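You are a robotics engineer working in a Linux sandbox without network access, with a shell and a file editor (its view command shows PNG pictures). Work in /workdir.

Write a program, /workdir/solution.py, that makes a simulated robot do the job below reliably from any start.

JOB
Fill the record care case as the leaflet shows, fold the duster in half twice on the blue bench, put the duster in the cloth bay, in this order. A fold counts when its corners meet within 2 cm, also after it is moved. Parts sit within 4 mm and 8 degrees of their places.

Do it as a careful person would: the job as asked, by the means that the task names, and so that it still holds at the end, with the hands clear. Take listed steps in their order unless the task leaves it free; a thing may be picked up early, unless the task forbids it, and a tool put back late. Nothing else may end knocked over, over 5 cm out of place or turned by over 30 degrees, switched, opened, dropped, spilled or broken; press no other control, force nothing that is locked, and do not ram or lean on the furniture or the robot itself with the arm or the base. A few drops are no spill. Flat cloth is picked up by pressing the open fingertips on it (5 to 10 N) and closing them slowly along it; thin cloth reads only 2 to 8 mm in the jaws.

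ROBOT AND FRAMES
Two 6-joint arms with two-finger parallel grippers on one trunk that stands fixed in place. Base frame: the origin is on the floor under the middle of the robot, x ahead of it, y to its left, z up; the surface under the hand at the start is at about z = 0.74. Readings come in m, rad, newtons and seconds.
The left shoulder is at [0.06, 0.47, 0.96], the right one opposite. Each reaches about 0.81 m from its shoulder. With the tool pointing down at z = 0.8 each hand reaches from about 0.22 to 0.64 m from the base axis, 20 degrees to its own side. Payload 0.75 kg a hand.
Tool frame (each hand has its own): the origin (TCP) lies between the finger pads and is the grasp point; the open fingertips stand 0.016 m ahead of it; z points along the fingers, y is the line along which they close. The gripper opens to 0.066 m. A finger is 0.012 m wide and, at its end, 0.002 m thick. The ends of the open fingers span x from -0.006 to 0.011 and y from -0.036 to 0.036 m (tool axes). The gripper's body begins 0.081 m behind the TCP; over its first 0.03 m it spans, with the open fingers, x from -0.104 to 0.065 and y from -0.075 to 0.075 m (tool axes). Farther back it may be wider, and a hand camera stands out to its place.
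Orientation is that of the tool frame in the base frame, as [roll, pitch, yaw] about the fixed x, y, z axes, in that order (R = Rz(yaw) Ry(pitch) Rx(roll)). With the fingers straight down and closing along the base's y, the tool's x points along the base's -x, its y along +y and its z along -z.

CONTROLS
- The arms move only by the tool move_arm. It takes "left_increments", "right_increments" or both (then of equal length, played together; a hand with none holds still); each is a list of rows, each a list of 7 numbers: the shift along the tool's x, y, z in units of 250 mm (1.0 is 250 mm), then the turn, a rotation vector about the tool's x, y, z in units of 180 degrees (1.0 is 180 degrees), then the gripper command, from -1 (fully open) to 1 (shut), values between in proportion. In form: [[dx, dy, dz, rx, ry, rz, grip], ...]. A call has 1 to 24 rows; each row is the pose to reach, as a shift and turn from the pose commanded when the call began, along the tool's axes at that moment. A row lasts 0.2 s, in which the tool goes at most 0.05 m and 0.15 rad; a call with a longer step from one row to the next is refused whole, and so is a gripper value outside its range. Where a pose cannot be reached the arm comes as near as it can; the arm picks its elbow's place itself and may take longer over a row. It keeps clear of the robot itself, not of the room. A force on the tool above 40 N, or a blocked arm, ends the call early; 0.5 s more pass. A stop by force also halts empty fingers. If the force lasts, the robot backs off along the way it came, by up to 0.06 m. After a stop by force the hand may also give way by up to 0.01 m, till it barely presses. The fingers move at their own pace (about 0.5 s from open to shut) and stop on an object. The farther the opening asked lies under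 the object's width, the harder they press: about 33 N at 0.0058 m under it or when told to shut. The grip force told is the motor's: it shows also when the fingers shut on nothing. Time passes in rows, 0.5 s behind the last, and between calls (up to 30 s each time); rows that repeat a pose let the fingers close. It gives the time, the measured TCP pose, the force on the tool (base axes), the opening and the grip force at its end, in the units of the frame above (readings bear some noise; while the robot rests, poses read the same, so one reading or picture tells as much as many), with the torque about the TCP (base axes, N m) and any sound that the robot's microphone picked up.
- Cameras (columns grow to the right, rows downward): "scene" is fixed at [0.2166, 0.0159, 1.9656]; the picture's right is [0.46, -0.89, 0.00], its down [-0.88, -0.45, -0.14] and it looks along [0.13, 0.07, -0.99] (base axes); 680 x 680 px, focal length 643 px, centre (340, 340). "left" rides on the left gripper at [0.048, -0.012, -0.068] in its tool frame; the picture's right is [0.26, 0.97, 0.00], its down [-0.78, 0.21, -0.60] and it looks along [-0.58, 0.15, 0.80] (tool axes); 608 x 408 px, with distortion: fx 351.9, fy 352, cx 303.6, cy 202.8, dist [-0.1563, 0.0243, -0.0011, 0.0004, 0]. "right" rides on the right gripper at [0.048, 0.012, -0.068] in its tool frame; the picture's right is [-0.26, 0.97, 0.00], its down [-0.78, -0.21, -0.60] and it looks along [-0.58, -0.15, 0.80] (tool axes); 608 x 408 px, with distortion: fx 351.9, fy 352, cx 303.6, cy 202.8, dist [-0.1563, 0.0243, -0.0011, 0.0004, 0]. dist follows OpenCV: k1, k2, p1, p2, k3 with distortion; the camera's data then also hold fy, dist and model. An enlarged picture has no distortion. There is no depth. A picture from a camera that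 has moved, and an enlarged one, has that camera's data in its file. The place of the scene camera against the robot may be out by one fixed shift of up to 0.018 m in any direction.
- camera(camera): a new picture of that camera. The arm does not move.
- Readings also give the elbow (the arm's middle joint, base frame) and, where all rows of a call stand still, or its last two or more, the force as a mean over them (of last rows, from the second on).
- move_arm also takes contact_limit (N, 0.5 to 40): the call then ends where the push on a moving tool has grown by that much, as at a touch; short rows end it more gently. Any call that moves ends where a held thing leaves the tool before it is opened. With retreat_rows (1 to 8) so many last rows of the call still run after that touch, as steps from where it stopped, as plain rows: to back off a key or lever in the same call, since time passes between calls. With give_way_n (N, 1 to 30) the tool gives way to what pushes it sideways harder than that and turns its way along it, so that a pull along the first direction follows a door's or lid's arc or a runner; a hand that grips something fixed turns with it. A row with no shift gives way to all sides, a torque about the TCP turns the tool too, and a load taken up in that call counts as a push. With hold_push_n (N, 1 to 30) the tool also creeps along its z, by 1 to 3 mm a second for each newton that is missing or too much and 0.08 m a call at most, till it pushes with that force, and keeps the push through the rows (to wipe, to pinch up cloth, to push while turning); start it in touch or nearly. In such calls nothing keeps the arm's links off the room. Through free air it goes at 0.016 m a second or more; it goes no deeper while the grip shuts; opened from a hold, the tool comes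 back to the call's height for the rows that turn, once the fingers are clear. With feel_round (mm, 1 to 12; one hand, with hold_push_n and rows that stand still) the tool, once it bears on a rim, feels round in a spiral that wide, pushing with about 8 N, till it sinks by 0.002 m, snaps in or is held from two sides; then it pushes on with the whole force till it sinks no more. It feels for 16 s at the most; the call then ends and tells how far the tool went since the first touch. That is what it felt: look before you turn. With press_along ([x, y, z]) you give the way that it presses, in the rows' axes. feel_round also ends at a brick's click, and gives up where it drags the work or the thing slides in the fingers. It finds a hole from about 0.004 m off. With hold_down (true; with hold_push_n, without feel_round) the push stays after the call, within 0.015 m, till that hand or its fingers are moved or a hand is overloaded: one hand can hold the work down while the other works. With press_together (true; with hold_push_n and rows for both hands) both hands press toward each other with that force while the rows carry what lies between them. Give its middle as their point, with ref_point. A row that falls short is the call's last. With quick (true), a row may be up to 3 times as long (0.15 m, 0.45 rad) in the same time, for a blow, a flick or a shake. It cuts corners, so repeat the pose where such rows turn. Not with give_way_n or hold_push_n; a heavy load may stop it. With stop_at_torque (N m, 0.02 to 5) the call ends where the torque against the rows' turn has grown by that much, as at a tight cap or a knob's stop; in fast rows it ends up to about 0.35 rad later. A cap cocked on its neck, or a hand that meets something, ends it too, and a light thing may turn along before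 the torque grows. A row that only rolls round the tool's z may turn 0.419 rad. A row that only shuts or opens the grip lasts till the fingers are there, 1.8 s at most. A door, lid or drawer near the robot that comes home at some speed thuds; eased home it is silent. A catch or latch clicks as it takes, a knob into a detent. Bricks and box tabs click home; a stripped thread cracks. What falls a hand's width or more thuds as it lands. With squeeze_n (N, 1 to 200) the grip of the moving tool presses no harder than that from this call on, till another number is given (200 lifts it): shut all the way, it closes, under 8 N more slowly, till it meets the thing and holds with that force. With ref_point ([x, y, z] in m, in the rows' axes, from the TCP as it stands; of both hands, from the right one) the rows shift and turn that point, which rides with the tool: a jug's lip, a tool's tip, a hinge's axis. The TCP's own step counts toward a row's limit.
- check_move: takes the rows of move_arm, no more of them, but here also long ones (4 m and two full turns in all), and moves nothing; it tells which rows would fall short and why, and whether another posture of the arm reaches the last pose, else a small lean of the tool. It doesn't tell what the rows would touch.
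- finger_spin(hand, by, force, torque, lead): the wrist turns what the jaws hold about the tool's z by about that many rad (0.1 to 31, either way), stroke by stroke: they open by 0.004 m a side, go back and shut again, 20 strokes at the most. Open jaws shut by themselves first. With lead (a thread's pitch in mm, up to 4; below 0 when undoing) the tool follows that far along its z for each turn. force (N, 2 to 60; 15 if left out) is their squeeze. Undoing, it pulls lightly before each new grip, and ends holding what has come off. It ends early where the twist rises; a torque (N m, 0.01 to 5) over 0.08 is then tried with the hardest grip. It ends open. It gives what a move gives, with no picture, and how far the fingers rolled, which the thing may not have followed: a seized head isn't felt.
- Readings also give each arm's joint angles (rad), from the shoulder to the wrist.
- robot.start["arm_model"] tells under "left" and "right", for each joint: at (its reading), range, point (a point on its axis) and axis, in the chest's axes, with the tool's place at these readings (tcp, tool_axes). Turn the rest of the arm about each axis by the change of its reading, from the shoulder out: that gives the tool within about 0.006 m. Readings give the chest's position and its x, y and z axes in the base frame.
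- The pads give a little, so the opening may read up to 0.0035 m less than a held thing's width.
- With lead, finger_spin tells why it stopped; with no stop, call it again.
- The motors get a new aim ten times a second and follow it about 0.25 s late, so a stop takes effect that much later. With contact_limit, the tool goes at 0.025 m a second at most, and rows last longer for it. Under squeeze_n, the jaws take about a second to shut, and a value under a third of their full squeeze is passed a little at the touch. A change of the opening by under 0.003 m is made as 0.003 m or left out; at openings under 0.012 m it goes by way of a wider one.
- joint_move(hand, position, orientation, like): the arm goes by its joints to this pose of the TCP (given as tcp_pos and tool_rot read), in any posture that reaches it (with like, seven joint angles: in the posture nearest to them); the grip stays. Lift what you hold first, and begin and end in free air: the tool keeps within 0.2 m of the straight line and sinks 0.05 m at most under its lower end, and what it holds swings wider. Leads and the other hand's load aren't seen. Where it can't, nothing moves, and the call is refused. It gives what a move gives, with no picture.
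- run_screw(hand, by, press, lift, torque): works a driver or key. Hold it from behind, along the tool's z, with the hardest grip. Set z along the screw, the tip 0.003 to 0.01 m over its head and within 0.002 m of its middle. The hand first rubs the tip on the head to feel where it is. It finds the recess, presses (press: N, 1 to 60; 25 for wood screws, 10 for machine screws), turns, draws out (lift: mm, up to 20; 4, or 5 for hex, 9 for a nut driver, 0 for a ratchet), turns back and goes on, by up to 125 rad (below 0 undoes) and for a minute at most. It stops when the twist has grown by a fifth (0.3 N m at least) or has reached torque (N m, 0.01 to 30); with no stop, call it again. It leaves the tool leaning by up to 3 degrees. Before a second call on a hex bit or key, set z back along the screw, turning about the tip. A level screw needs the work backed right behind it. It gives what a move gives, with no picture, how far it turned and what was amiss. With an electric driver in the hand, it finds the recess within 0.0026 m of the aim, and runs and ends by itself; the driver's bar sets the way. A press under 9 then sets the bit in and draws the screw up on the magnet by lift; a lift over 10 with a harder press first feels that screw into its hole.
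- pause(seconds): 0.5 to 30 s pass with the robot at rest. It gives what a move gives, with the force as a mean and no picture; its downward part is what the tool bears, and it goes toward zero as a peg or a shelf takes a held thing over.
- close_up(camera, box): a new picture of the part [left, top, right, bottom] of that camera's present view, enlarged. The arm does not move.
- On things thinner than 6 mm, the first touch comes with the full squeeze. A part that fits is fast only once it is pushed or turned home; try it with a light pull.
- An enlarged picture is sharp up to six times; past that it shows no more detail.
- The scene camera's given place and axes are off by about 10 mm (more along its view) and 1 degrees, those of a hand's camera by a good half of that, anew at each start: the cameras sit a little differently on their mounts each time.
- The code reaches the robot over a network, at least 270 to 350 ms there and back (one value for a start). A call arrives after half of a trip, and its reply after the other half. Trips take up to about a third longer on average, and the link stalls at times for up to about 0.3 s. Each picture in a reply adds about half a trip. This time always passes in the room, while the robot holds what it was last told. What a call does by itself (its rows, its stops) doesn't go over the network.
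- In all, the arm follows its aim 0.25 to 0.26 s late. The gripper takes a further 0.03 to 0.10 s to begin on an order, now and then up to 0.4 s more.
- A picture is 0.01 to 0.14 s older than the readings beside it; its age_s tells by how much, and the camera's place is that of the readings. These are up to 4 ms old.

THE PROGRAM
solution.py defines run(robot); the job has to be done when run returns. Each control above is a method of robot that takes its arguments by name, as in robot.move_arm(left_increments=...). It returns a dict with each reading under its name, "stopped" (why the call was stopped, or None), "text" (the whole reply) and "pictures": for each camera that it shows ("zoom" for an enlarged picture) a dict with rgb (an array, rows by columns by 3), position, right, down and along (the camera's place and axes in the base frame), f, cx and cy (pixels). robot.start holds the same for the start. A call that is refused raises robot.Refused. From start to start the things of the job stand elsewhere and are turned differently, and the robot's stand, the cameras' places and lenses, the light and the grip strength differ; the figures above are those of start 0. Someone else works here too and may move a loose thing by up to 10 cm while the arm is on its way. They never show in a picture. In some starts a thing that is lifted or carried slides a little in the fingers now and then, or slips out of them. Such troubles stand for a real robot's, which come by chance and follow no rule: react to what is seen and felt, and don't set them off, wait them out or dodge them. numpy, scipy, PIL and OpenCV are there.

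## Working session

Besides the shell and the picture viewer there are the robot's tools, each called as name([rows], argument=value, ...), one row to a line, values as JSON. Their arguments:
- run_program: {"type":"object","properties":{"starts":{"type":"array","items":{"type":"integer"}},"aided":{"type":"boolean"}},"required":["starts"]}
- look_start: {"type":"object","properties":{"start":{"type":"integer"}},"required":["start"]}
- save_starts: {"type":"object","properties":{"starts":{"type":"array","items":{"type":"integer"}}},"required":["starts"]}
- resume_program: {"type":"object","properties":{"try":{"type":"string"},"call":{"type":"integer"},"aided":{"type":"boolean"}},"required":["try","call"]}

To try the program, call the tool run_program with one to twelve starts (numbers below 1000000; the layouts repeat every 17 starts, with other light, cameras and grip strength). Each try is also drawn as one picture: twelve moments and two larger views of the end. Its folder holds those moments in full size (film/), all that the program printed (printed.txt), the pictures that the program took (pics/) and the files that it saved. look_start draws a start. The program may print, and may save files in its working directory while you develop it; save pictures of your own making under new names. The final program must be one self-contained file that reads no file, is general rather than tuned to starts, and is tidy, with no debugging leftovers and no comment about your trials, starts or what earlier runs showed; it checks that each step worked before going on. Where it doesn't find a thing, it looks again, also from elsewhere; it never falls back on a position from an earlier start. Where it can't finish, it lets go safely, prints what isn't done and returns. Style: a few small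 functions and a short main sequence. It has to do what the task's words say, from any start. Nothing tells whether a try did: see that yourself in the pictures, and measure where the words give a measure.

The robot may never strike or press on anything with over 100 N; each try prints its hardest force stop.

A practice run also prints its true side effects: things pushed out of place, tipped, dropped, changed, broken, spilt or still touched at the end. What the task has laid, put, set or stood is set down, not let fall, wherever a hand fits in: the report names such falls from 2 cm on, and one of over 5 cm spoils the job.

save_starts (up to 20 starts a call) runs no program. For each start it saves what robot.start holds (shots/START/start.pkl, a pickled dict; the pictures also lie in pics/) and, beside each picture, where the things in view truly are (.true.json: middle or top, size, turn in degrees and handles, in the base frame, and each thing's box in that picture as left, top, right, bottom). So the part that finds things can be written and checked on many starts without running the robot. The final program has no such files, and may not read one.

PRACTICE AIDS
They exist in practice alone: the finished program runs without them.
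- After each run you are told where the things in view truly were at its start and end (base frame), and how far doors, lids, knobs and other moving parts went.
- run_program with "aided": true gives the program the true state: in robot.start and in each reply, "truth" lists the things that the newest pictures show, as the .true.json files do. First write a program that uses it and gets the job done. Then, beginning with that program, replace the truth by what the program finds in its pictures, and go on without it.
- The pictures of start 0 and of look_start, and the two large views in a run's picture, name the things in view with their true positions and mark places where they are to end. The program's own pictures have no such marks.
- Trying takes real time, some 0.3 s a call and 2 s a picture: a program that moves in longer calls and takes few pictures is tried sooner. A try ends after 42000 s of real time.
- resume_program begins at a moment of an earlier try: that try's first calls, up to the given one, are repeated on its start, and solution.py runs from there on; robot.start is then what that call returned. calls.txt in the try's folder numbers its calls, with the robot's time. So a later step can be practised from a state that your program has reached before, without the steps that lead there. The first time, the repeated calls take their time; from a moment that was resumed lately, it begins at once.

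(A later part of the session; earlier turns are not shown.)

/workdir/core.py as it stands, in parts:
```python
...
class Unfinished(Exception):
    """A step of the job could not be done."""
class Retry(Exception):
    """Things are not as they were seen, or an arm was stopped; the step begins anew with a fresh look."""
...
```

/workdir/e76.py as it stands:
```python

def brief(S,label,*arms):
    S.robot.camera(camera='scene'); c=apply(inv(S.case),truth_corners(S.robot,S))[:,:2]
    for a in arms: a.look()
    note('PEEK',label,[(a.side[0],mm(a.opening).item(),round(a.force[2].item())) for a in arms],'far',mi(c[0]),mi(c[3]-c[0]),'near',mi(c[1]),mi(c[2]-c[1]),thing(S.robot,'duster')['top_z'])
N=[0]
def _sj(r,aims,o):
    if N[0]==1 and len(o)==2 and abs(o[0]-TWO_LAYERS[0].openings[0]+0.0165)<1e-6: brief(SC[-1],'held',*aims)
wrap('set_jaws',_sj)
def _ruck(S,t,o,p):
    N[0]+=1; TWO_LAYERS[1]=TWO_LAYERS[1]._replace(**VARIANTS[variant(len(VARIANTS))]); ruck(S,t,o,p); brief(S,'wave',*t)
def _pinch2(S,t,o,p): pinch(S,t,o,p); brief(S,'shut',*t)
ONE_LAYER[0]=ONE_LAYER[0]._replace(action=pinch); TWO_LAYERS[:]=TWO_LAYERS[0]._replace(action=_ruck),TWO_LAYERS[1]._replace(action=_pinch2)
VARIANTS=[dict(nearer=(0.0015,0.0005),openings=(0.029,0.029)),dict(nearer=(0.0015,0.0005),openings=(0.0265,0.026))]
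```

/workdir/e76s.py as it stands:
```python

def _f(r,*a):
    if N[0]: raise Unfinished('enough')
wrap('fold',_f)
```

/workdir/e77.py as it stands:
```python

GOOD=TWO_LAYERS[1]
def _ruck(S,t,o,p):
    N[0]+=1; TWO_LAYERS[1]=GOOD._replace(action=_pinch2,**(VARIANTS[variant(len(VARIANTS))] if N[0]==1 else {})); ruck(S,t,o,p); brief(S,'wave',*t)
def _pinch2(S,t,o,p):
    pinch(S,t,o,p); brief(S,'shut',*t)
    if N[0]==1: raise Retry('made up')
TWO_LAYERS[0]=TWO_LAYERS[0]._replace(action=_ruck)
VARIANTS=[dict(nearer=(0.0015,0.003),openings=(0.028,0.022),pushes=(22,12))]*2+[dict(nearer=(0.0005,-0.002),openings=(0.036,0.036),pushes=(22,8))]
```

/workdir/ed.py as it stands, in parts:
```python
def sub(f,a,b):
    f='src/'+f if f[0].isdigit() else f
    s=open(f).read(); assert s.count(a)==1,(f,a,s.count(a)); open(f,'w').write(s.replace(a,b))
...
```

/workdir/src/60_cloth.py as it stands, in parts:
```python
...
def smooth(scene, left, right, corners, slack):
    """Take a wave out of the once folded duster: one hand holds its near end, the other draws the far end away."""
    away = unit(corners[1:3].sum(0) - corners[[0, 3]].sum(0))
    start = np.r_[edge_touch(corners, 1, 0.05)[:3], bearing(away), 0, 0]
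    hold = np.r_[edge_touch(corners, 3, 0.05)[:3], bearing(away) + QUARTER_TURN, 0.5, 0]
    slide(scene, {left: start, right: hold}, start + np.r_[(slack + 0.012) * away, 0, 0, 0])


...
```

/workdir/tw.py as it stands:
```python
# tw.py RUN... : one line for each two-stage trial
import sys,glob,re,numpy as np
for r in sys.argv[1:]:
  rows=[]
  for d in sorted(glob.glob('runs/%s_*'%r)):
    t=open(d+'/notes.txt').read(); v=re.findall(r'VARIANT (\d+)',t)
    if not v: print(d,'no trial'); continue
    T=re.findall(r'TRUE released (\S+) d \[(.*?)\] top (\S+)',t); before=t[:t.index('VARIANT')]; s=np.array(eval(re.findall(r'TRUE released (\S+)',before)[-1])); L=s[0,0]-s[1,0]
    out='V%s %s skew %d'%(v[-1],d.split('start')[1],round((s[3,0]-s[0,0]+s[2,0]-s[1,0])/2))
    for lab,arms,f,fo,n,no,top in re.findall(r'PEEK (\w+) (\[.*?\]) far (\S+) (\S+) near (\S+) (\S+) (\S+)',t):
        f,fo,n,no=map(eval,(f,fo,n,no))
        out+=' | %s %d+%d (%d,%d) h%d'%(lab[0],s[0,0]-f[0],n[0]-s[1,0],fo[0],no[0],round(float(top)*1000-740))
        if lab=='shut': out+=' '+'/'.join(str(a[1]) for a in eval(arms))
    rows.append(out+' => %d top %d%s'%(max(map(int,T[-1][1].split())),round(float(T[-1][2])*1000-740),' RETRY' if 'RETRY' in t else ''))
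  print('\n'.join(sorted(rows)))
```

run_program(starts=[1940,1942,1944,1945,1946,1956,1905,1908,1925], aided=true)

```text
start 1940: the program ran to its end; ended at 570 s after 257 calls; force stops 0; side effects: none; picture: runs/167_start1940/film.png
truly, at the start (base frame, m): wash bottle middle [0.595, -0.103, 0.788], turned -98.0 degrees; stylus fluid bottle middle [0.651, -0.128, 0.771], turned -69.0 degrees; stylus brush middle [0.581, -0.349, 0.761], turned -61.0 degrees; record weight middle [0.64, -0.028, 0.762], turned -97.0 degrees; single adapter middle [0.561, -0.18, 0.754], turned -74.0 degrees; bubble level middle [0.638, -0.187, 0.753], turned -108.0 degrees; record brush middle [0.568, 0.007, 0.755], turned -88.0 degrees; spare stylus pod middle [0.586, -0.261, 0.756], turned -70.0 degrees; duster middle [0.47, 0.271, 0.742], its own corners [[0.301, 0.39, 0.741], [0.341, 0.115, 0.741], [0.637, 0.146, 0.741], [0.594, 0.438, 0.741]], 98% lying open; blue bench top [0.625, 0.1, 0.74], turned -90.0 degrees; cloth bay top [0.4, -0.071, 0.746], turned -90.0 degrees; record care case middle [0.4, -0.155, 0.755], turned -90.0 degrees
truly, at the end (base frame, m): wash bottle middle [0.595, -0.103, 0.788], turned -98.0 degrees; stylus fluid bottle middle [0.651, -0.128, 0.771], turned -69.0 degrees; stylus brush middle [0.581, -0.349, 0.761], turned -61.0 degrees; record weight middle [0.64, -0.028, 0.762], turned -97.0 degrees; single adapter middle [0.561, -0.18, 0.754], turned -74.0 degrees; bubble level middle [0.638, -0.187, 0.753], turned -108.0 degrees; record brush middle [0.568, 0.007, 0.755], turned -88.0 degrees; spare stylus pod middle [0.586, -0.261, 0.756], turned -70.0 degrees; duster middle [0.343, 0.146, 0.742], its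 own corners [[0.273, 0.218, 0.741], [0.269, 0.208, 0.744], [0.27, 0.207, 0.743], [0.271, 0.215, 0.741]], 26% lying open; blue bench top [0.625, 0.1, 0.74], turned -90.0 degrees; cloth bay top [0.4, -0.071, 0.746], turned -90.0 degrees

start 1942: the program ran to its end; ended at 570 s after 259 calls; force stops 0; side effects: none; picture: runs/167_start1942/film.png
truly, at the start (base frame, m): wash bottle middle [0.652, -0.155, 0.788], turned -71.0 degrees; stylus fluid bottle middle [0.706, -0.163, 0.771], turned -68.0 degrees; stylus brush middle [0.587, -0.321, 0.761], turned -76.0 degrees; record weight middle [0.635, -0.062, 0.762], turned -55.0 degrees; single adapter middle [0.554, -0.172, 0.754], turned -95.0 degrees; bubble level middle [0.549, -0.273, 0.753], turned -105.0 degrees; record brush middle [0.542, -0.004, 0.755], turned -98.0 degrees; spare stylus pod middle [0.63, -0.255, 0.756], turned -56.0 degrees; duster middle [0.47, 0.271, 0.742], its own corners [[0.301, 0.39, 0.741], [0.341, 0.115, 0.741], [0.637, 0.146, 0.741], [0.594, 0.438, 0.741]], 98% lying open; blue bench top [0.625, 0.1, 0.74], turned -90.0 degrees; cloth bay top [0.4, -0.071, 0.746], turned -90.0 degrees; record care case middle [0.4, -0.155, 0.755], turned -90.0 degrees
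truly, at the end (base frame, m): wash bottle middle [0.652, -0.155, 0.788], turned -71.0 degrees; stylus fluid bottle middle [0.706, -0.163, 0.771], turned -68.0 degrees; stylus brush middle [0.587, -0.321, 0.761], turned -76.0 degrees; record weight middle [0.635, -0.062, 0.762], turned -55.0 degrees; single adapter middle [0.554, -0.172, 0.754], turned -95.0 degrees; bubble level middle [0.549, -0.273, 0.753], turned -105.0 degrees; record brush middle [0.55, -0.068, 0.755], turned -97.0 degrees; spare stylus pod middle [0.63, -0.255, 0.756], turned -56.0 degrees; duster middle [0.344, 0.151, 0.743], its own corners [[0.285, 0.225, 0.741], [0.272, 0.218, 0.743], [0.272, 0.218, 0.742], [0.271, 0.219, 0.741]], 25% lying open; blue bench top [0.625, 0.1, 0.74], turned -90.0 degrees; cloth bay top [0.4, -0.071, 0.746], turned -90.0 degrees

start 1944: the program ran to its end; ended at 825 s after 365 calls; force stops 0; side effects: none; picture: runs/167_start1944/film.png
truly, at the start (base frame, m): wash bottle middle [0.654, -0.119, 0.788], turned -104.0 degrees; stylus fluid bottle middle [0.691, -0.204, 0.771], turned -108.0 degrees; stylus brush middle [0.551, -0.305, 0.761], turned -102.0 degrees; record weight middle [0.633, -0.049, 0.762], turned -87.0 degrees; single adapter middle [0.566, -0.147, 0.754], turned -69.0 degrees; bubble level middle [0.608, -0.239, 0.753], turned -111.0 degrees; record brush middle [0.545, -0.042, 0.755], turned -100.0 degrees; spare stylus pod middle [0.548, -0.225, 0.756], turned -54.0 degrees; duster middle [0.47, 0.271, 0.742], its own corners [[0.301, 0.39, 0.741], [0.341, 0.115, 0.741], [0.637, 0.146, 0.741], [0.594, 0.438, 0.741]], 98% lying open; blue bench top [0.625, 0.1, 0.74], turned -90.0 degrees; cloth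 bay top [0.4, -0.071, 0.746], turned -90.0 degrees; record care case middle [0.4, -0.155, 0.755], turned -90.0 degrees
truly, at the end (base frame, m): wash bottle middle [0.654, -0.119, 0.788], turned -104.0 degrees; stylus fluid bottle middle [0.691, -0.204, 0.771], turned -108.0 degrees; stylus brush middle [0.551, -0.305, 0.761], turned -102.0 degrees; record weight middle [0.633, -0.049, 0.762], turned -87.0 degrees; single adapter middle [0.566, -0.147, 0.754], turned -69.0 degrees; bubble level middle [0.608, -0.239, 0.753], turned -111.0 degrees; record brush middle [0.545, -0.042, 0.755], turned -100.0 degrees; spare stylus pod middle [0.548, -0.225, 0.756], turned -54.0 degrees; duster middle [0.473, 0.119, 0.741], its own corners [[0.64, 0.147, 0.742], [0.362, 0.223, 0.741], [0.341, 0.217, 0.741], [0.63, 0.151, 0.741]], 50% lying open; blue bench top [0.625, 0.1, 0.74], turned -90.0 degrees; cloth bay top [0.4, -0.071, 0.746], turned -90.0 degrees

start 1945: the program ran to its end; ended at 1412 s after 614 calls; force stops 0; side effects: none; picture: runs/167_start1945/film.png
truly, at the start (base frame, m): wash bottle middle [0.683, -0.301, 0.788], turned -70.0 degrees; stylus fluid bottle middle [0.623, -0.301, 0.771], turned -59.0 degrees; stylus brush middle [0.65, -0.492, 0.761], turned -99.0 degrees; record weight middle [0.635, -0.212, 0.762], turned -78.0 degrees; single adapter middle [0.541, -0.311, 0.754], turned -95.0 degrees; bubble level middle [0.613, -0.451, 0.753], turned -89.0 degrees; record brush middle [0.543, -0.22, 0.755], turned -88.0 degrees; spare stylus pod middle [0.684, -0.413, 0.756], turned -61.0 degrees; duster middle [0.47, 0.071, 0.742], its own corners [[0.301, 0.19, 0.741], [0.341, -0.085, 0.741], [0.637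, -0.054, 0.741], [0.594, 0.238, 0.741]], 98% lying open; blue bench top [0.625, -0.1, 0.74], turned -90.0 degrees; cloth bay top [0.4, -0.271, 0.746], turned -90.0 degrees; record care case middle [0.4, -0.355, 0.755], turned -90.0 degrees
truly, at the end (base frame, m): wash bottle middle [0.683, -0.301, 0.788], turned -70.0 degrees; stylus fluid bottle middle [0.623, -0.301, 0.771], turned -59.0 degrees; stylus brush middle [0.65, -0.492, 0.761], turned -99.0 degrees; record weight middle [0.635, -0.212, 0.762], turned -78.0 degrees; single adapter middle [0.541, -0.311, 0.754], turned -95.0 degrees; bubble level middle [0.613, -0.451, 0.753], turned -89.0 degrees; record brush middle [0.543, -0.22, 0.755], turned -88.0 degrees; spare stylus pod middle [0.684, -0.413, 0.756], turned -61.0 degrees; duster middle [0.481, 0.095, 0.743], its own corners [[0.624, 0.142, 0.743], [0.383, 0.185, 0.741], [0.366, 0.182, 0.741], [0.621, 0.145, 0.741]], 45% lying open; blue bench top [0.625, -0.1, 0.74], turned -90.0 degrees; cloth bay top [0.4, -0.271, 0.746], turned -90.0 degrees; record care case middle [0.4, -0.355, 0.755], turned -90.0 degrees

start 1946: the program ran to its end; ended at 827 s after 370 calls; force stops 0; side effects: none; picture: runs/167_start1946/film.png
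truly, at the start (base frame, m): wash bottle middle [0.616, -0.142, 0.788], turned -70.0 degrees; stylus fluid bottle middle [0.6, -0.244, 0.771], turned -57.0 degrees; stylus brush middle [0.507, -0.371, 0.761], turned -93.0 degrees; record weight middle [0.55, -0.088, 0.762], turned -85.0 degrees; single adapter middle [0.551, -0.167, 0.754], turned -82.0 degrees; bubble level middle [0.548, -0.248, 0.753], turned -85.0 degrees; record brush middle [0.567, 0.009, 0.755], turned -91.0 degrees; spare stylus pod middle [0.62, -0.322, 0.756], turned -108.0 degrees; duster middle [0.47, 0.271, 0.742], its own corners [[0.301, 0.39, 0.741], [0.341, 0.115, 0.741], [0.637, 0.146, 0.741], [0.594, 0.438, 0.741]], 98% lying open; blue bench top [0.625, 0.1, 0.74], turned -90.0 degrees; cloth bay top [0.4, -0.071, 0.746], turned -90.0 degrees; record care case middle [0.4, -0.155, 0.755], turned -90.0 degrees
truly, at the end (base frame, m): wash bottle middle [0.616, -0.142, 0.788], turned -70.0 degrees; stylus fluid bottle middle [0.6, -0.244, 0.771], turned -57.0 degrees; stylus brush middle [0.507, -0.371, 0.761], turned -93.0 degrees; record weight middle [0.55, -0.088, 0.762], turned -85.0 degrees; single adapter middle [0.551, -0.167, 0.754], turned -82.0 degrees; bubble level middle [0.548, -0.248, 0.753], turned -85.0 degrees; record brush middle [0.567, 0.009, 0.755], turned -91.0 degrees; spare stylus pod middle [0.62, -0.322, 0.756], turned -108.0 degrees; duster middle [0.484, 0.129, 0.742], its own corners [[0.645, 0.179, 0.742], [0.361, 0.21, 0.741], [0.344, 0.205, 0.741], [0.632, 0.192, 0.741]], 49% lying open; blue bench top [0.625, 0.1, 0.74], turned -90.0 degrees; cloth bay top [0.4, -0.071, 0.746], turned -90.0 degrees

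start 1956: the program ran to its end; ended at 716 s after 306 calls; force stops 0; side effects: none; picture: runs/167_start1956/film.png
truly, at the start (base frame, m): wash bottle middle [0.651, -0.145, 0.788], turned -109.0 degrees; stylus fluid bottle middle [0.596, -0.24, 0.771], turned -86.0 degrees; stylus brush middle [0.539, -0.373, 0.761], turned -102.0 degrees; record weight middle [0.619, -0.073, 0.762], turned -94.0 degrees; single adapter middle [0.542, -0.129, 0.754], turned -108.0 degrees; bubble level middle [0.643, -0.209, 0.753], turned -93.0 degrees; record brush middle [0.581, 0.018, 0.755], turned -45.0 degrees; spare stylus pod middle [0.547, -0.258, 0.756], turned -78.0 degrees; duster middle [0.47, 0.271, 0.742], its own corners [[0.301, 0.39, 0.741], [0.341, 0.115, 0.741], [0.637, 0.146, 0.741], [0.594, 0.438, 0.741]], 98% lying open; blue bench top [0.625, 0.1, 0.74], turned -90.0 degrees; cloth bay top [0.4, -0.071, 0.746], turned -90.0 degrees; record care case middle [0.4, -0.155, 0.755], turned -90.0 degrees; leaflet middle [0.796, -0.077, 0.873], turned -91.0 degrees
truly, at the end (base frame, m): wash bottle middle [0.651, -0.145, 0.788], turned -109.0 degrees; stylus fluid bottle middle [0.596, -0.24, 0.771], turned -86.0 degrees; stylus brush middle [0.539, -0.373, 0.761], turned -102.0 degrees; record weight middle [0.619, -0.073, 0.762], turned -94.0 degrees; single adapter middle [0.542, -0.129, 0.754], turned -108.0 degrees; bubble level middle [0.643, -0.209, 0.753], turned -93.0 degrees; record brush middle [0.581, 0.018, 0.755], turned -45.0 degrees; spare stylus pod middle [0.547, -0.258, 0.756], turned -78.0 degrees; duster middle [0.346, 0.149, 0.742], its own corners [[0.276, 0.22, 0.741], [0.273, 0.21, 0.744],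 [0.271, 0.212, 0.743], [0.272, 0.218, 0.741]], 27% lying open; blue bench top [0.625, 0.1, 0.74], turned -90.0 degrees; cloth bay top [0.4, -0.071, 0.746], turned -90.0 degrees

start 1905: the program ran to its end; ended at 574 s after 266 calls; force stops 0; side effects: none; picture: runs/167_start1905/film.png
truly, at the start (base frame, m): wash bottle middle [0.651, -0.145, 0.788], turned -109.0 degrees; stylus fluid bottle middle [0.596, -0.24, 0.771], turned -86.0 degrees; stylus brush middle [0.539, -0.373, 0.761], turned -102.0 degrees; record weight middle [0.619, -0.073, 0.762], turned -94.0 degrees; single adapter middle [0.542, -0.129, 0.754], turned -108.0 degrees; bubble level middle [0.643, -0.209, 0.753], turned -93.0 degrees; record brush middle [0.581, 0.018, 0.755], turned -45.0 degrees; spare stylus pod middle [0.547, -0.258, 0.756], turned -78.0 degrees; duster middle [0.47, 0.271, 0.742], its own corners [[0.301, 0.39, 0.741], [0.341, 0.115, 0.741], [0.637, 0.146, 0.741], [0.594, 0.438, 0.741]], 98% lying open; blue bench top [0.625, 0.1, 0.74], turned -90.0 degrees; cloth bay top [0.4, -0.071, 0.746], turned -90.0 degrees; record care case middle [0.4, -0.155, 0.755], turned -90.0 degrees
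truly, at the end (base frame, m): wash bottle middle [0.651, -0.145, 0.788], turned -109.0 degrees; stylus fluid bottle middle [0.596, -0.24, 0.771], turned -86.0 degrees; stylus brush middle [0.539, -0.373, 0.761], turned -102.0 degrees; record weight middle [0.619, -0.073, 0.762], turned -94.0 degrees; single adapter middle [0.542, -0.129, 0.754], turned -108.0 degrees; bubble level middle [0.643, -0.209, 0.753], turned -93.0 degrees; record brush middle [0.581, 0.018, 0.755], turned -45.0 degrees; spare stylus pod middle [0.547, -0.258, 0.756], turned -78.0 degrees; duster middle [0.348, 0.147, 0.742], its own corners [[0.28, 0.227, 0.741], [0.283, 0.21, 0.744], [0.274, 0.203, 0.743], [0.276, 0.223, 0.741]], 28% lying open; blue bench top [0.625, 0.1, 0.74], turned -90.0 degrees; cloth bay top [0.4, -0.071, 0.746], turned -90.0 degrees

start 1908: the program ran to its end; ended at 997 s after 455 calls; force stops 0; side effects: none; picture: runs/167_start1908/film.png
truly, at the start (base frame, m): wash bottle middle [0.652, -0.155, 0.788], turned -71.0 degrees; stylus fluid bottle middle [0.707, -0.162, 0.771], turned -68.0 degrees; stylus brush middle [0.587, -0.321, 0.761], turned -76.0 degrees; record weight middle [0.635, -0.061, 0.762], turned -55.0 degrees; single adapter middle [0.554, -0.172, 0.754], turned -95.0 degrees; bubble level middle [0.549, -0.273, 0.753], turned -105.0 degrees; record brush middle [0.542, -0.004, 0.755], turned -98.0 degrees; spare stylus pod middle [0.631, -0.255, 0.756], turned -56.0 degrees; duster middle [0.47, 0.271, 0.742], its own corners [[0.301, 0.39, 0.741], [0.341, 0.115, 0.741], [0.637, 0.146, 0.741], [0.594, 0.439, 0.741]], 98% lying open; blue bench top [0.625, 0.1, 0.74], turned -90.0 degrees; cloth bay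 top [0.4, -0.071, 0.746], turned -90.0 degrees; record care case middle [0.4, -0.155, 0.755], turned -90.0 degrees
truly, at the end (base frame, m): wash bottle middle [0.652, -0.155, 0.788], turned -71.0 degrees; stylus fluid bottle middle [0.707, -0.162, 0.771], turned -68.0 degrees; stylus brush middle [0.587, -0.321, 0.761], turned -76.0 degrees; record weight middle [0.635, -0.061, 0.762], turned -55.0 degrees; single adapter middle [0.554, -0.172, 0.754], turned -95.0 degrees; bubble level middle [0.549, -0.273, 0.753], turned -105.0 degrees; record brush middle [0.542, -0.004, 0.755], turned -98.0 degrees; spare stylus pod middle [0.631, -0.255, 0.756], turned -56.0 degrees; duster middle [0.49, 0.126, 0.741], its own corners [[0.654, 0.163, 0.742], [0.371, 0.218, 0.742], [0.359, 0.217, 0.741], [0.647, 0.169, 0.741]], 49% lying open; blue bench top [0.625, 0.1, 0.74], turned -90.0 degrees; cloth bay top [0.4, -0.071, 0.746], turned -90.0 degrees

start 1925: the program ran to its end; ended at 582 s after 254 calls; force stops 0; side effects: none; picture: runs/167_start1925/film.png
truly, at the start (base frame, m): wash bottle middle [0.652, -0.155, 0.788], turned -71.0 degrees; stylus fluid bottle middle [0.706, -0.163, 0.771], turned -68.0 degrees; stylus brush middle [0.587, -0.321, 0.761], turned -76.0 degrees; record weight middle [0.635, -0.062, 0.762], turned -55.0 degrees; single adapter middle [0.554, -0.172, 0.754], turned -95.0 degrees; bubble level middle [0.549, -0.273, 0.753], turned -105.0 degrees; record brush middle [0.542, -0.004, 0.755], turned -98.0 degrees; spare stylus pod middle [0.63, -0.255, 0.756], turned -56.0 degrees; duster middle [0.47, 0.271, 0.742], its own corners [[0.301, 0.39, 0.741], [0.341, 0.115, 0.741], [0.637, 0.146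, 0.741], [0.594, 0.438, 0.741]], 98% lying open; blue bench top [0.625, 0.1, 0.74], turned -90.0 degrees; cloth bay top [0.4, -0.071, 0.746], turned -90.0 degrees; record care case middle [0.4, -0.155, 0.755], turned -90.0 degrees
truly, at the end (base frame, m): wash bottle middle [0.652, -0.155, 0.788], turned -71.0 degrees; stylus fluid bottle middle [0.706, -0.163, 0.771], turned -68.0 degrees; stylus brush middle [0.587, -0.321, 0.761], turned -76.0 degrees; record weight middle [0.635, -0.062, 0.762], turned -55.0 degrees; single adapter middle [0.554, -0.172, 0.754], turned -95.0 degrees; bubble level middle [0.549, -0.273, 0.753], turned -105.0 degrees; record brush middle [0.542, -0.004, 0.755], turned -98.0 degrees; spare stylus pod middle [0.63, -0.255, 0.756], turned -56.0 degrees; duster middle [0.342, 0.153, 0.743], its own corners [[0.274, 0.227, 0.741], [0.27, 0.217, 0.744], [0.271, 0.215, 0.743], [0.272, 0.225, 0.741]], 26% lying open; blue bench top [0.625, 0.1, 0.74], turned -90.0 degrees; cloth bay top [0.4, -0.071, 0.746], turned -90.0 degrees
```

```bash
cd /workdir && python3 tw.py 167; for d in runs/167_*; do echo $d; sed -n '/RETRY cloth/,$p' $d/notes.txt | grep -E "TRUE|see l|Error|Unfinished\(|REPLY" | cut -c1-130 | head -4; done
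```

```text
V0 1925 skew 0 | h 7+13 (2,-2) h17 | w 6+12 (2,-2) h19 | w -7+29 (3,-1) h17 | s 1+37 (3,-1) h26 3.7/3.0 => 13 top 14 RETRY
V0 1940 skew 0 | h 5+14 (0,-3) h17 | w 6+13 (0,-2) h20 | w -2+27 (3,-1) h19 | s 1+38 (3,-1) h24 2.6/2.9 => 12 top 14 RETRY
V0 1945 skew -4 | h 9+10 (-4,-5) h18 | w 9+9 (-3,-4) h19 | s 24+11 (6,-8) h20 2.2/1.5 | w 6+18 (-2,-6) h17 | s 15+21 (1,-8) h26 4.0/1.8 | w -6+30 (-3,-6) h17 | s 1+38 (1,-5) h27 2.2/1.8 | w -30+61 (-7,-12) h19 | s -21+59 (1,-12) h29 2.2/1.8 | w -46+75 (-9,-14) h18 | s -37+93 (-5,-16) h28 2.2/7.7 => 261 top 28 RETRY
V1 1905 skew 1 | h 8+12 (2,0) h18 | w 10+9 (3,0) h19 | s 23+14 (19,-7) h19 4.2/1.8 | w -3+30 (3,-4) h17 | s 4+53 (2,-17) h29 2.8/3.2 => 25 top 13 RETRY
V1 1942 skew 0 | h 11+8 (2,1) h18 | w 12+9 (2,0) h21 | s 19+16 (3,-1) h24 2.4/2.2 | w -10+33 (2,0) h18 | s 1+43 (4,0) h25 2.2/2.7 => 15 top 16 RETRY
V1 1944 skew 0 | h 6+14 (-1,-2) h17 | w 6+13 (-1,-1) h19 | s 15+18 (3,0) h20 3.8/1.6 | w -5+29 (-2,-3) h17 | s -2+40 (0,-8) h26 3.8/1.9 | w -24+51 (-4,-6) h18 | s -13+69 (2,-19) h26 2.2/1.6 => 307 top 15 RETRY
V2 1908 skew 0 | h 9+9 (1,-1) h16 | w 9+9 (0,0) h20 | s 14+22 (3,-2) h22 2.5/3.1 | w -15+38 (-2,-3) h15 | s -9+48 (-1,-3) h27 4.1/1.8 | w -32+59 (-2,-4) h20 | s -28+67 (1,-7) h26 4.1/1.8 | w -50+78 (-4,-6) h18 | s -44+86 (-1,-9) h25 2.5/1.8 => 300 top 9 RETRY
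V2 1946 skew -2 | h 5+14 (-2,-3) h17 | w 5+13 (-1,-2) h19 | s 16+36 (2,-16) h26 2.2/2.9 | w -22+47 (-8,-14) h19 | s -11+48 (-2,-12) h28 2.2/2.2 | w -30+55 (-9,-11) h20 | s -22+70 (-5,-14) h29 2.9/8.3 => 302 top 15 RETRY
V2 1956 skew 0 | h 11+9 (0,-1) h17 | w 11+9 (0,-1) h20 | s 17+24 (7,-3) h25 2.2/4.6 | w -20+50 (0,-6) h31 | s -14+57 (1,-4) h33 2.4/3.3 => 11 top 15 RETRY
runs/167_start1905
[177 380] TRUE released [[164,367,2],[-100,362,2],[-107,359,1],[183,351,1]] d [264 271  25   8 283 290] top 0.76
[184 397] see l [[-100,214],[169,216],[184,365],[-107,363]] spans [[269,290],[149,150]] off [[-20,1],[7,-1],[0,-4],[-1,-14]]
[200 444] TRUE released [[197,363,2],[-92,361,2],[-98,357,1],[199,355,1]] d [289 295   8   7 291 297] top 0.754
[207 462] see l [[-103,212],[192,219],[200,363],[-98,356]] spans [[296,298],[144,144]] off [[-3,0],[6,5],[0,1],[-1,-8]]
runs/167_start1908
[174 374] TRUE released [[170,367,2],[-95,376,2],[-97,376,1],[172,366,1]] d [265 267   2   2 267 269] top 0.764
[181 391] see l [[-101,227],[162,220],[172,367],[-97,376]] spans [[262,269],[149,147]] off [[-2,0],[2,0],[0,0],[0,-1]]
[197 438] TRUE released [[205,360,2],[-88,372,2],[-90,371,1],[203,361,1]] d [293 295   2   2 291 293] top 0.747
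[204 456] see l [[-103,225],[192,218],[207,360],[-90,368]] spans [[295,298],[143,143]] off [[-2,0],[2,4],[0,3],[-4,1]]
runs/167_start1925
[167 375] TRUE released [[163,371,2],[-103,362,2],[-110,359,1],[184,354,1]] d [266 273  27   8 287 294] top 0.759
[174 393] see l [[-97,217],[169,221],[186,371],[-109,365]] spans [[266,295],[149,151]] off [[-23,0],[6,-3],[-1,-6],[-2,-17]]
[190 440] TRUE released [[198,364,1],[-94,360,1],[-95,352,1],[201,354,1]] d [292 293  10   8 295 296] top 0.754
[197 458] see l [[-103,214],[191,220],[202,365],[-94,359]] spans [[294,296],[145,145]] off [[-4,-1],[0,1],[-1,-7],[-1,-11]]
runs/167_start1940
[169 378] TRUE released [[167,366,2],[-103,359,2],[-112,355,1],[183,351,1]] d [270 279  22  10 286 295] top 0.76
[176 395] see l [[-96,213],[170,218],[187,368],[-112,362]] spans [[266,298],[149,151]] off [[-20,-2],[9,-3],[0,-7],[-4,-17]]
[192 442] TRUE released [[198,361,1],[-95,355,1],[-97,349,1],[200,352,1]] d [293 295   9   6 295 297] top 0.754
[199 459] see l [[-103,210],[192,219],[202,363],[-95,355]] spans [[295,298],[145,144]] off [[-4,-2],[0,0],[-2,-6],[-2,-11]]
runs/167_start1942
[173 367] TRUE released [[166,360,2],[-101,366,2],[-101,368,1],[164,359,1]] d [267 267   2   2 265 265] top 0.767
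[180 384] see l [[-101,220],[156,220],[167,364],[-102,372]] spans [[257,269],[151,144]] off [[-1,-4],[0,-6],[0,-4],[-3,-5]]
[196 432] TRUE released [[203,355,2],[-92,364,1],[-92,362,1],[203,353,1]] d [295 295   2   2 295 295] top 0.748
[203 450] see l [[-105,219],[188,218],[205,357],[-92,363]] spans [[292,297],[145,139]] off [[-2,-2],[0,1],[0,-1],[-2,-4]]
runs/167_start1944
[172 386] TRUE released [[178,360,2],[-97,373,2],[-97,374,1],[179,358,1]] d [275 275   2   1 276 276] top 0.76
[179 404] see l [[-104,227],[169,214],[179,361],[-96,375]] spans [[273,276],[148,148]] off [[-1,-1],[0,-2],[0,-1],[0,-3]]
[195 450] TRUE released [[203,351,2],[-88,369,2],[-91,369,1],[201,352,1]] d [292 295   2   3 290 292] top 0.748
[202 467] see l [[-107,225],[187,211],[205,353],[-91,366]] spans [[295,297],[143,143]] off [[-2,-2],[3,3],[0,3],[-4,-1]]
runs/167_start1945
[172 385] TRUE released [[166,561,2],[-105,549,2],[-112,543,1],[171,556,1]] d [271 279   7   9 276 283] top 0.759
[179 403] see l [[-100,401],[171,413],[170,562],[-113,550]] spans [[272,284],[149,148]] off [[-4,-1],[8,-1],[1,-7],[1,-6]]
[195 449] TRUE released [[192,558,2],[-100,545,1],[-107,537,1],[190,558,1]] d [292 300   2  11 290 298] top 0.747
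[202 467] see l [[-103,397],[194,414],[194,558],[-108,542]] spans [[297,302],[145,144]] off [[-2,0],[8,3],[1,-5],[-4,0]]
runs/167_start1946
[175 382] TRUE released [[172,355,2],[-79,380,1],[-94,372,1],[173,356,1]] d [252 267   2  17 253 267] top 0.767
[182 400] see l [[-96,230],[154,216],[175,357],[-94,382]] spans [[250,270],[152,143]] off [[-3,-2],[15,-2],[0,-10],[-2,-1]]
[198 448] TRUE released [[215,348,1],[-74,374,1],[-89,364,1],[206,352,1]] d [290 304  10  18 281 295] top 0.753
[205 465] see l [[-99,226],[193,213],[218,351],[-88,372]] spans [[293,307],[146,140]] off [[-3,-3],[14,2],[-1,-8],[-12,1]]
runs/167_start1956
[174 388] TRUE released [[168,355,2],[-93,367,2],[-96,367,1],[173,352,1]] d [261 264   6   3 266 269] top 0.768
[181 405] see l [[-95,221],[154,217],[174,358],[-96,372]] spans [[248,271],[151,143]] off [[-6,-3],[3,-5],[0,-5],[-1,-6]]
[197 454] TRUE released [[211,348,2],[-83,364,2],[-86,362,1],[209,349,1]] d [294 297   2   4 292 295] top 0.758
[204 472] see l [[-99,220],[191,215],[214,351],[-86,364]] spans [[290,300],[144,138]] off [[-3,-2],[3,0],[-1,-2],[-5,-1]]
```

```bash
cd /workdir; sed -i 's/(slack + 0.012) \* away/(slack - 0.002) * away/' src/60_cloth.py && python3 - <<'E'
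from ed import *
sub('e77.py',"    N[0]+=1; TWO","    if N[0]==2: raise Unfinished('enough')\n    N[0]+=1; TWO")
sub('e77.py',"    if N[0]==1: raise Retry('made up')","    if N[0]==1: raise Retry('made up')\n    if not 0.0024<list(t)[1].opening<0.006: raise Unfinished('enough')")
E
echo 0 > cache/variant && ./build.sh tr.py trc.py e76.py e77.py e76s.py co.py
```

```text
(no output)
```

run_program(starts=[1940,1942,1944,1945,1946,1956,1905,1908,1925], aided=true)

```text
start 1940: the program ran to its end; ended at 531 s after 243 calls; force stops 0; side effects: rk cloth is still touched; picture: runs/168_start1940/film.png
truly, at the start (base frame, m): wash bottle middle [0.595, -0.103, 0.788], turned -98.0 degrees; stylus fluid bottle middle [0.651, -0.128, 0.771], turned -69.0 degrees; stylus brush middle [0.581, -0.349, 0.761], turned -61.0 degrees; record weight middle [0.64, -0.028, 0.762], turned -97.0 degrees; single adapter middle [0.561, -0.18, 0.754], turned -74.0 degrees; bubble level middle [0.638, -0.187, 0.753], turned -108.0 degrees; record brush middle [0.568, 0.007, 0.755], turned -88.0 degrees; spare stylus pod middle [0.586, -0.261, 0.756], turned -70.0 degrees; duster middle [0.47, 0.271, 0.742], its own corners [[0.301, 0.39, 0.741], [0.341, 0.115, 0.741], [0.637, 0.146, 0.741], [0.594, 0.438, 0.741]], 98% lying open; blue bench top [0.625, 0.1, 0.74], turned -90.0 degrees; cloth bay top [0.4, -0.071, 0.746], turned -90.0 degrees; record care case middle [0.4, -0.155, 0.755], turned -90.0 degrees
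truly, at the end (base frame, m): wash bottle middle [0.595, -0.103, 0.788], turned -98.0 degrees; stylus fluid bottle middle [0.651, -0.128, 0.771], turned -69.0 degrees; stylus brush middle [0.581, -0.349, 0.761], turned -61.0 degrees; record weight middle [0.64, -0.028, 0.762], turned -97.0 degrees; single adapter middle [0.561, -0.18, 0.754], turned -74.0 degrees; bubble level middle [0.638, -0.187, 0.753], turned -108.0 degrees; record brush middle [0.568, 0.007, 0.755], turned -88.0 degrees; spare stylus pod middle [0.586, -0.261, 0.756], turned -70.0 degrees; duster middle [0.436, 0.135, 0.744], its own corners [[0.574, 0.194, 0.742], [0.312, 0.208, 0.742], [0.303, 0.201, 0.741], [0.575, 0.193, 0.741]], 44% lying open; blue bench top [0.625, 0.1, 0.74], turned -90.0 degrees; record care case middle [0.4, -0.155, 0.755], turned -90.0 degrees; leaflet middle [0.839, -0.041, 0.873], turned -78.0 degrees

start 1942: the program ran to its end; ended at 586 s after 263 calls; force stops 0; side effects: none; picture: runs/168_start1942/film.png
truly, at the start (base frame, m): wash bottle middle [0.652, -0.155, 0.788], turned -71.0 degrees; stylus fluid bottle middle [0.706, -0.163, 0.771], turned -68.0 degrees; stylus brush middle [0.587, -0.321, 0.761], turned -76.0 degrees; record weight middle [0.635, -0.062, 0.762], turned -55.0 degrees; single adapter middle [0.554, -0.172, 0.754], turned -95.0 degrees; bubble level middle [0.549, -0.273, 0.753], turned -105.0 degrees; record brush middle [0.542, -0.004, 0.755], turned -98.0 degrees; spare stylus pod middle [0.63, -0.255, 0.756], turned -56.0 degrees; duster middle [0.47, 0.271, 0.742], its own corners [[0.301, 0.39, 0.741], [0.341, 0.115, 0.741], [0.637, 0.146, 0.741], [0.594, 0.438, 0.741]], 98% lying open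; blue bench top [0.625, 0.1, 0.74], turned -90.0 degrees; cloth bay top [0.4, -0.071, 0.746], turned -90.0 degrees; record care case middle [0.4, -0.155, 0.755], turned -90.0 degrees
truly, at the end (base frame, m): wash bottle middle [0.652, -0.155, 0.788], turned -71.0 degrees; stylus fluid bottle middle [0.706, -0.163, 0.771], turned -68.0 degrees; stylus brush middle [0.587, -0.321, 0.761], turned -76.0 degrees; record weight middle [0.635, -0.062, 0.762], turned -55.0 degrees; single adapter middle [0.554, -0.172, 0.754], turned -95.0 degrees; bubble level middle [0.549, -0.273, 0.753], turned -105.0 degrees; record brush middle [0.542, -0.004, 0.755], turned -98.0 degrees; spare stylus pod middle [0.63, -0.255, 0.756], turned -56.0 degrees; duster middle [0.34, 0.156, 0.742], its own corners [[0.274, 0.229, 0.741], [0.271, 0.226, 0.744], [0.27, 0.229, 0.742], [0.272, 0.23, 0.742]], 26% lying open; blue bench top [0.625, 0.1, 0.74], turned -90.0 degrees; cloth bay top [0.4, -0.071, 0.746], turned -90.0 degrees

start 1944: the program ran to its end; ended at 564 s after 257 calls; force stops 0; side effects: none; picture: runs/168_start1944/film.png
truly, at the start (base frame, m): wash bottle middle [0.654, -0.119, 0.788], turned -104.0 degrees; stylus fluid bottle middle [0.691, -0.204, 0.771], turned -108.0 degrees; stylus brush middle [0.551, -0.305, 0.761], turned -102.0 degrees; record weight middle [0.633, -0.049, 0.762], turned -87.0 degrees; single adapter middle [0.566, -0.147, 0.754], turned -69.0 degrees; bubble level middle [0.608, -0.239, 0.753], turned -111.0 degrees; record brush middle [0.545, -0.042, 0.755], turned -100.0 degrees; spare stylus pod middle [0.548, -0.225, 0.756], turned -54.0 degrees; duster middle [0.47, 0.271, 0.742], its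 own corners [[0.301, 0.39, 0.741], [0.341, 0.115, 0.741], [0.637, 0.146, 0.741], [0.594, 0.438, 0.741]], 98% lying open; blue bench top [0.625, 0.1, 0.74], turned -90.0 degrees; cloth bay top [0.4, -0.071, 0.746], turned -90.0 degrees; record care case middle [0.4, -0.155, 0.755], turned -90.0 degrees
truly, at the end (base frame, m): wash bottle middle [0.654, -0.119, 0.788], turned -104.0 degrees; stylus fluid bottle middle [0.691, -0.204, 0.771], turned -108.0 degrees; stylus brush middle [0.551, -0.305, 0.761], turned -102.0 degrees; record weight middle [0.633, -0.049, 0.762], turned -87.0 degrees; single adapter middle [0.566, -0.147, 0.754], turned -69.0 degrees; bubble level middle [0.608, -0.239, 0.753], turned -111.0 degrees; record brush middle [0.545, -0.042, 0.755], turned -100.0 degrees; spare stylus pod middle [0.548, -0.225, 0.756], turned -54.0 degrees; duster middle [0.344, 0.152, 0.742], its own corners [[0.275, 0.22, 0.741], [0.272, 0.223, 0.743], [0.272, 0.226, 0.742], [0.272, 0.219, 0.741]], 26% lying open; blue bench top [0.625, 0.1, 0.74], turned -90.0 degrees; cloth bay top [0.4, -0.071, 0.746], turned -90.0 degrees

start 1945: the program ran to its end; ended at 537 s after 240 calls; force stops 0; side effects: rk cloth is still touched; picture: runs/168_start1945/film.png
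truly, at the start (base frame, m): wash bottle middle [0.683, -0.301, 0.788], turned -70.0 degrees; stylus fluid bottle middle [0.623, -0.301, 0.771], turned -59.0 degrees; stylus brush middle [0.65, -0.492, 0.761], turned -99.0 degrees; record weight middle [0.635, -0.212, 0.762], turned -78.0 degrees; single adapter middle [0.541, -0.311, 0.754], turned -95.0 degrees; bubble level middle [0.613, -0.451, 0.753], turned -89.0 degrees; record brush middle [0.543, -0.22, 0.755], turned -88.0 degrees; spare stylus pod middle [0.684, -0.413, 0.756], turned -61.0 degrees; duster middle [0.47, 0.071, 0.742], its own corners [[0.301, 0.19, 0.741], [0.341, -0.085, 0.741], [0.637, -0.054, 0.741], [0.594, 0.238, 0.741]], 98% lying open; blue bench top [0.625, -0.1, 0.74], turned -90.0 degrees; cloth bay top [0.4, -0.271, 0.746], turned -90.0 degrees; record care case middle [0.4, -0.355, 0.755], turned -90.0 degrees
truly, at the end (base frame, m): wash bottle middle [0.683, -0.301, 0.788], turned -70.0 degrees; stylus fluid bottle middle [0.623, -0.301, 0.771], turned -59.0 degrees; stylus brush middle [0.65, -0.492, 0.761], turned -99.0 degrees; record weight middle [0.635, -0.212, 0.762], turned -78.0 degrees; single adapter middle [0.541, -0.311, 0.754], turned -95.0 degrees; bubble level middle [0.613, -0.451, 0.753], turned -89.0 degrees; record brush middle [0.543, -0.22, 0.755], turned -88.0 degrees; spare stylus pod middle [0.684, -0.413, 0.756], turned -61.0 degrees; duster middle [0.439, 0.125, 0.743], its own corners [[0.571, 0.2, 0.742], [0.309, 0.196, 0.742], [0.309, 0.193, 0.741], [0.574, 0.196, 0.741]], 46% lying open; blue bench top [0.625, -0.1, 0.74], turned -90.0 degrees; cloth bay top [0.4, -0.271, 0.746], turned -90.0 degrees; record care case middle [0.4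, -0.355, 0.755], turned -90.0 degrees

start 1946: the program ran to its end; ended at 565 s after 258 calls; force stops 0; side effects: none; picture: runs/168_start1946/film.png
truly, at the start (base frame, m): wash bottle middle [0.616, -0.142, 0.788], turned -70.0 degrees; stylus fluid bottle middle [0.6, -0.244, 0.771], turned -57.0 degrees; stylus brush middle [0.507, -0.371, 0.761], turned -93.0 degrees; record weight middle [0.55, -0.088, 0.762], turned -85.0 degrees; single adapter middle [0.551, -0.167, 0.754], turned -82.0 degrees; bubble level middle [0.548, -0.248, 0.753], turned -85.0 degrees; record brush middle [0.567, 0.009, 0.755], turned -91.0 degrees; spare stylus pod middle [0.62, -0.322, 0.756], turned -108.0 degrees; duster middle [0.47, 0.271, 0.742], its own corners [[0.301, 0.39, 0.741], [0.341, 0.115, 0.741], [0.637, 0.146, 0.741], [0.594, 0.438, 0.741]], 98% lying open; blue bench top [0.625, 0.1, 0.74], turned -90.0 degrees; cloth bay top [0.4, -0.071, 0.746], turned -90.0 degrees; record care case middle [0.4, -0.155, 0.755], turned -90.0 degrees
truly, at the end (base frame, m): wash bottle middle [0.616, -0.142, 0.788], turned -70.0 degrees; stylus fluid bottle middle [0.6, -0.244, 0.771], turned -57.0 degrees; stylus brush middle [0.507, -0.371, 0.761], turned -93.0 degrees; record weight middle [0.55, -0.088, 0.762], turned -85.0 degrees; single adapter middle [0.551, -0.167, 0.754], turned -82.0 degrees; bubble level middle [0.548, -0.248, 0.753], turned -85.0 degrees; record brush middle [0.567, 0.009, 0.755], turned -91.0 degrees; spare stylus pod middle [0.62, -0.322, 0.756], turned -108.0 degrees; duster middle [0.343, 0.152, 0.742], its own corners [[0.272, 0.219, 0.741], [0.271, 0.221, 0.743], [0.269, 0.223, 0.742], [0.269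, 0.218, 0.741]], 25% lying open; blue bench top [0.625, 0.1, 0.74], turned -90.0 degrees; cloth bay top [0.4, -0.071, 0.746], turned -90.0 degrees

start 1956: the program ran to its end; ended at 580 s after 257 calls; force stops 0; side effects: none; picture: runs/168_start1956/film.png
truly, at the start (base frame, m): wash bottle middle [0.651, -0.145, 0.788], turned -109.0 degrees; stylus fluid bottle middle [0.596, -0.24, 0.771], turned -86.0 degrees; stylus brush middle [0.539, -0.373, 0.761], turned -102.0 degrees; record weight middle [0.619, -0.073, 0.762], turned -94.0 degrees; single adapter middle [0.542, -0.129, 0.754], turned -108.0 degrees; bubble level middle [0.643, -0.209, 0.753], turned -93.0 degrees; record brush middle [0.581, 0.018, 0.755], turned -45.0 degrees; spare stylus pod middle [0.547, -0.258, 0.756], turned -78.0 degrees; duster middle [0.47, 0.271, 0.742], its own corners [[0.301, 0.39, 0.741], [0.341, 0.115, 0.741], [0.637, 0.146, 0.741], [0.594, 0.438, 0.741]], 98% lying open; blue bench top [0.625, 0.1, 0.74], turned -90.0 degrees; cloth bay top [0.4, -0.071, 0.746], turned -90.0 degrees; record care case middle [0.4, -0.155, 0.755], turned -90.0 degrees; leaflet middle [0.796, -0.077, 0.873], turned -91.0 degrees
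truly, at the end (base frame, m): wash bottle middle [0.651, -0.145, 0.788], turned -109.0 degrees; stylus fluid bottle middle [0.596, -0.24, 0.771], turned -86.0 degrees; stylus brush middle [0.539, -0.373, 0.761], turned -102.0 degrees; record weight middle [0.619, -0.073, 0.762], turned -94.0 degrees; single adapter middle [0.542, -0.129, 0.754], turned -108.0 degrees; bubble level middle [0.643, -0.209, 0.753], turned -93.0 degrees; record brush middle [0.581, 0.018, 0.755], turned -45.0 degrees; spare stylus pod middle [0.547, -0.258, 0.756], turned -78.0 degrees; duster middle [0.345, 0.151, 0.742], its own corners [[0.273, 0.217, 0.741], [0.272, 0.218, 0.744], [0.271, 0.221, 0.742], [0.273, 0.217, 0.742]], 26% lying open; blue bench top [0.625, 0.1, 0.74], turned -90.0 degrees; cloth bay top [0.4, -0.071, 0.746], turned -90.0 degrees

start 1905: the program ran to its end; ended at 769 s after 332 calls; force stops 0; side effects: none; picture: runs/168_start1905/film.png
truly, at the start (base frame, m): wash bottle middle [0.651, -0.145, 0.788], turned -109.0 degrees; stylus fluid bottle middle [0.596, -0.24, 0.771], turned -86.0 degrees; stylus brush middle [0.539, -0.373, 0.761], turned -102.0 degrees; record weight middle [0.619, -0.073, 0.762], turned -94.0 degrees; single adapter middle [0.542, -0.129, 0.754], turned -108.0 degrees; bubble level middle [0.643, -0.209, 0.753], turned -93.0 degrees; record brush middle [0.581, 0.018, 0.755], turned -45.0 degrees; spare stylus pod middle [0.547, -0.258, 0.756], turned -78.0 degrees; duster middle [0.47, 0.271, 0.742], its own corners [[0.301, 0.39, 0.741], [0.341, 0.115, 0.741], [0.637, 0.146, 0.741], [0.594, 0.438, 0.741]], 98% lying open; blue bench top [0.625, 0.1, 0.74], turned -90.0 degrees; cloth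 bay top [0.4, -0.071, 0.746], turned -90.0 degrees; record care case middle [0.4, -0.155, 0.755], turned -90.0 degrees
truly, at the end (base frame, m): wash bottle middle [0.651, -0.145, 0.788], turned -109.0 degrees; stylus fluid bottle middle [0.596, -0.24, 0.771], turned -86.0 degrees; stylus brush middle [0.539, -0.373, 0.761], turned -102.0 degrees; record weight middle [0.619, -0.073, 0.762], turned -94.0 degrees; single adapter middle [0.542, -0.129, 0.754], turned -108.0 degrees; bubble level middle [0.643, -0.209, 0.753], turned -93.0 degrees; record brush middle [0.581, 0.018, 0.755], turned -45.0 degrees; spare stylus pod middle [0.547, -0.258, 0.756], turned -78.0 degrees; duster middle [0.344, 0.151, 0.742], its own corners [[0.276, 0.225, 0.741], [0.273, 0.214, 0.744], [0.271, 0.216, 0.743], [0.272, 0.223, 0.741]], 28% lying open; blue bench top [0.625, 0.1, 0.74], turned -90.0 degrees; cloth bay top [0.4, -0.071, 0.746], turned -90.0 degrees

start 1908: the program ran to its end; ended at 824 s after 350 calls; force stops 0; side effects: none; picture: runs/168_start1908/film.png
truly, at the start (base frame, m): wash bottle middle [0.652, -0.155, 0.788], turned -71.0 degrees; stylus fluid bottle middle [0.707, -0.162, 0.771], turned -68.0 degrees; stylus brush middle [0.587, -0.321, 0.761], turned -76.0 degrees; record weight middle [0.635, -0.061, 0.762], turned -55.0 degrees; single adapter middle [0.554, -0.172, 0.754], turned -95.0 degrees; bubble level middle [0.549, -0.273, 0.753], turned -105.0 degrees; record brush middle [0.542, -0.004, 0.755], turned -98.0 degrees; spare stylus pod middle [0.631, -0.255, 0.756], turned -56.0 degrees; duster middle [0.47, 0.271, 0.742], its own corners [[0.301, 0.39, 0.741], [0.341, 0.115, 0.741], [0.637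, 0.146, 0.741], [0.594, 0.439, 0.741]], 98% lying open; blue bench top [0.625, 0.1, 0.74], turned -90.0 degrees; cloth bay top [0.4, -0.071, 0.746], turned -90.0 degrees; record care case middle [0.4, -0.155, 0.755], turned -90.0 degrees
truly, at the end (base frame, m): wash bottle middle [0.652, -0.155, 0.788], turned -71.0 degrees; stylus fluid bottle middle [0.707, -0.162, 0.771], turned -68.0 degrees; stylus brush middle [0.587, -0.321, 0.761], turned -76.0 degrees; record weight middle [0.635, -0.061, 0.762], turned -55.0 degrees; single adapter middle [0.554, -0.172, 0.754], turned -95.0 degrees; bubble level middle [0.549, -0.273, 0.753], turned -105.0 degrees; record brush middle [0.542, -0.004, 0.755], turned -98.0 degrees; spare stylus pod middle [0.631, -0.255, 0.756], turned -56.0 degrees; duster middle [0.347, 0.148, 0.742], its own corners [[0.274, 0.218, 0.741], [0.271, 0.207, 0.744], [0.272, 0.21, 0.743], [0.273, 0.22, 0.742]], 26% lying open; blue bench top [0.625, 0.1, 0.74], turned -90.0 degrees; cloth bay top [0.4, -0.071, 0.746], turned -90.0 degrees

start 1925: the program ran to its end; ended at 580 s after 260 calls; force stops 0; side effects: none; picture: runs/168_start1925/film.png
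truly, at the start (base frame, m): wash bottle middle [0.652, -0.155, 0.788], turned -71.0 degrees; stylus fluid bottle middle [0.706, -0.163, 0.771], turned -68.0 degrees; stylus brush middle [0.587, -0.321, 0.761], turned -76.0 degrees; record weight middle [0.635, -0.062, 0.762], turned -55.0 degrees; single adapter middle [0.554, -0.172, 0.754], turned -95.0 degrees; bubble level middle [0.549, -0.273, 0.753], turned -105.0 degrees; record brush middle [0.542, -0.004, 0.755], turned -98.0 degrees; spare stylus pod middle [0.63, -0.255, 0.756], turned -56.0 degrees; duster middle [0.47, 0.271, 0.742], its own corners [[0.301, 0.39, 0.741], [0.341, 0.115, 0.741], [0.637, 0.146, 0.741], [0.594, 0.438, 0.741]], 98% lying open; blue bench top [0.625, 0.1, 0.74], turned -90.0 degrees; cloth bay top [0.4, -0.071, 0.746], turned -90.0 degrees; record care case middle [0.4, -0.155, 0.755], turned -90.0 degrees
truly, at the end (base frame, m): wash bottle middle [0.652, -0.155, 0.788], turned -71.0 degrees; stylus fluid bottle middle [0.706, -0.163, 0.771], turned -68.0 degrees; stylus brush middle [0.587, -0.321, 0.761], turned -76.0 degrees; record weight middle [0.635, -0.062, 0.762], turned -55.0 degrees; single adapter middle [0.554, -0.172, 0.754], turned -95.0 degrees; bubble level middle [0.549, -0.273, 0.753], turned -105.0 degrees; record brush middle [0.542, -0.004, 0.755], turned -98.0 degrees; spare stylus pod middle [0.63, -0.255, 0.756], turned -56.0 degrees; duster middle [0.345, 0.153, 0.744], its own corners [[0.308, 0.237, 0.741], [0.272, 0.22, 0.742], [0.271, 0.221, 0.741], [0.27, 0.217, 0.741]], 26% lying open; blue bench top [0.625, 0.1, 0.74], turned -90.0 degrees; cloth bay top [0.4, -0.071, 0.746], turned -90.0 degrees
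```

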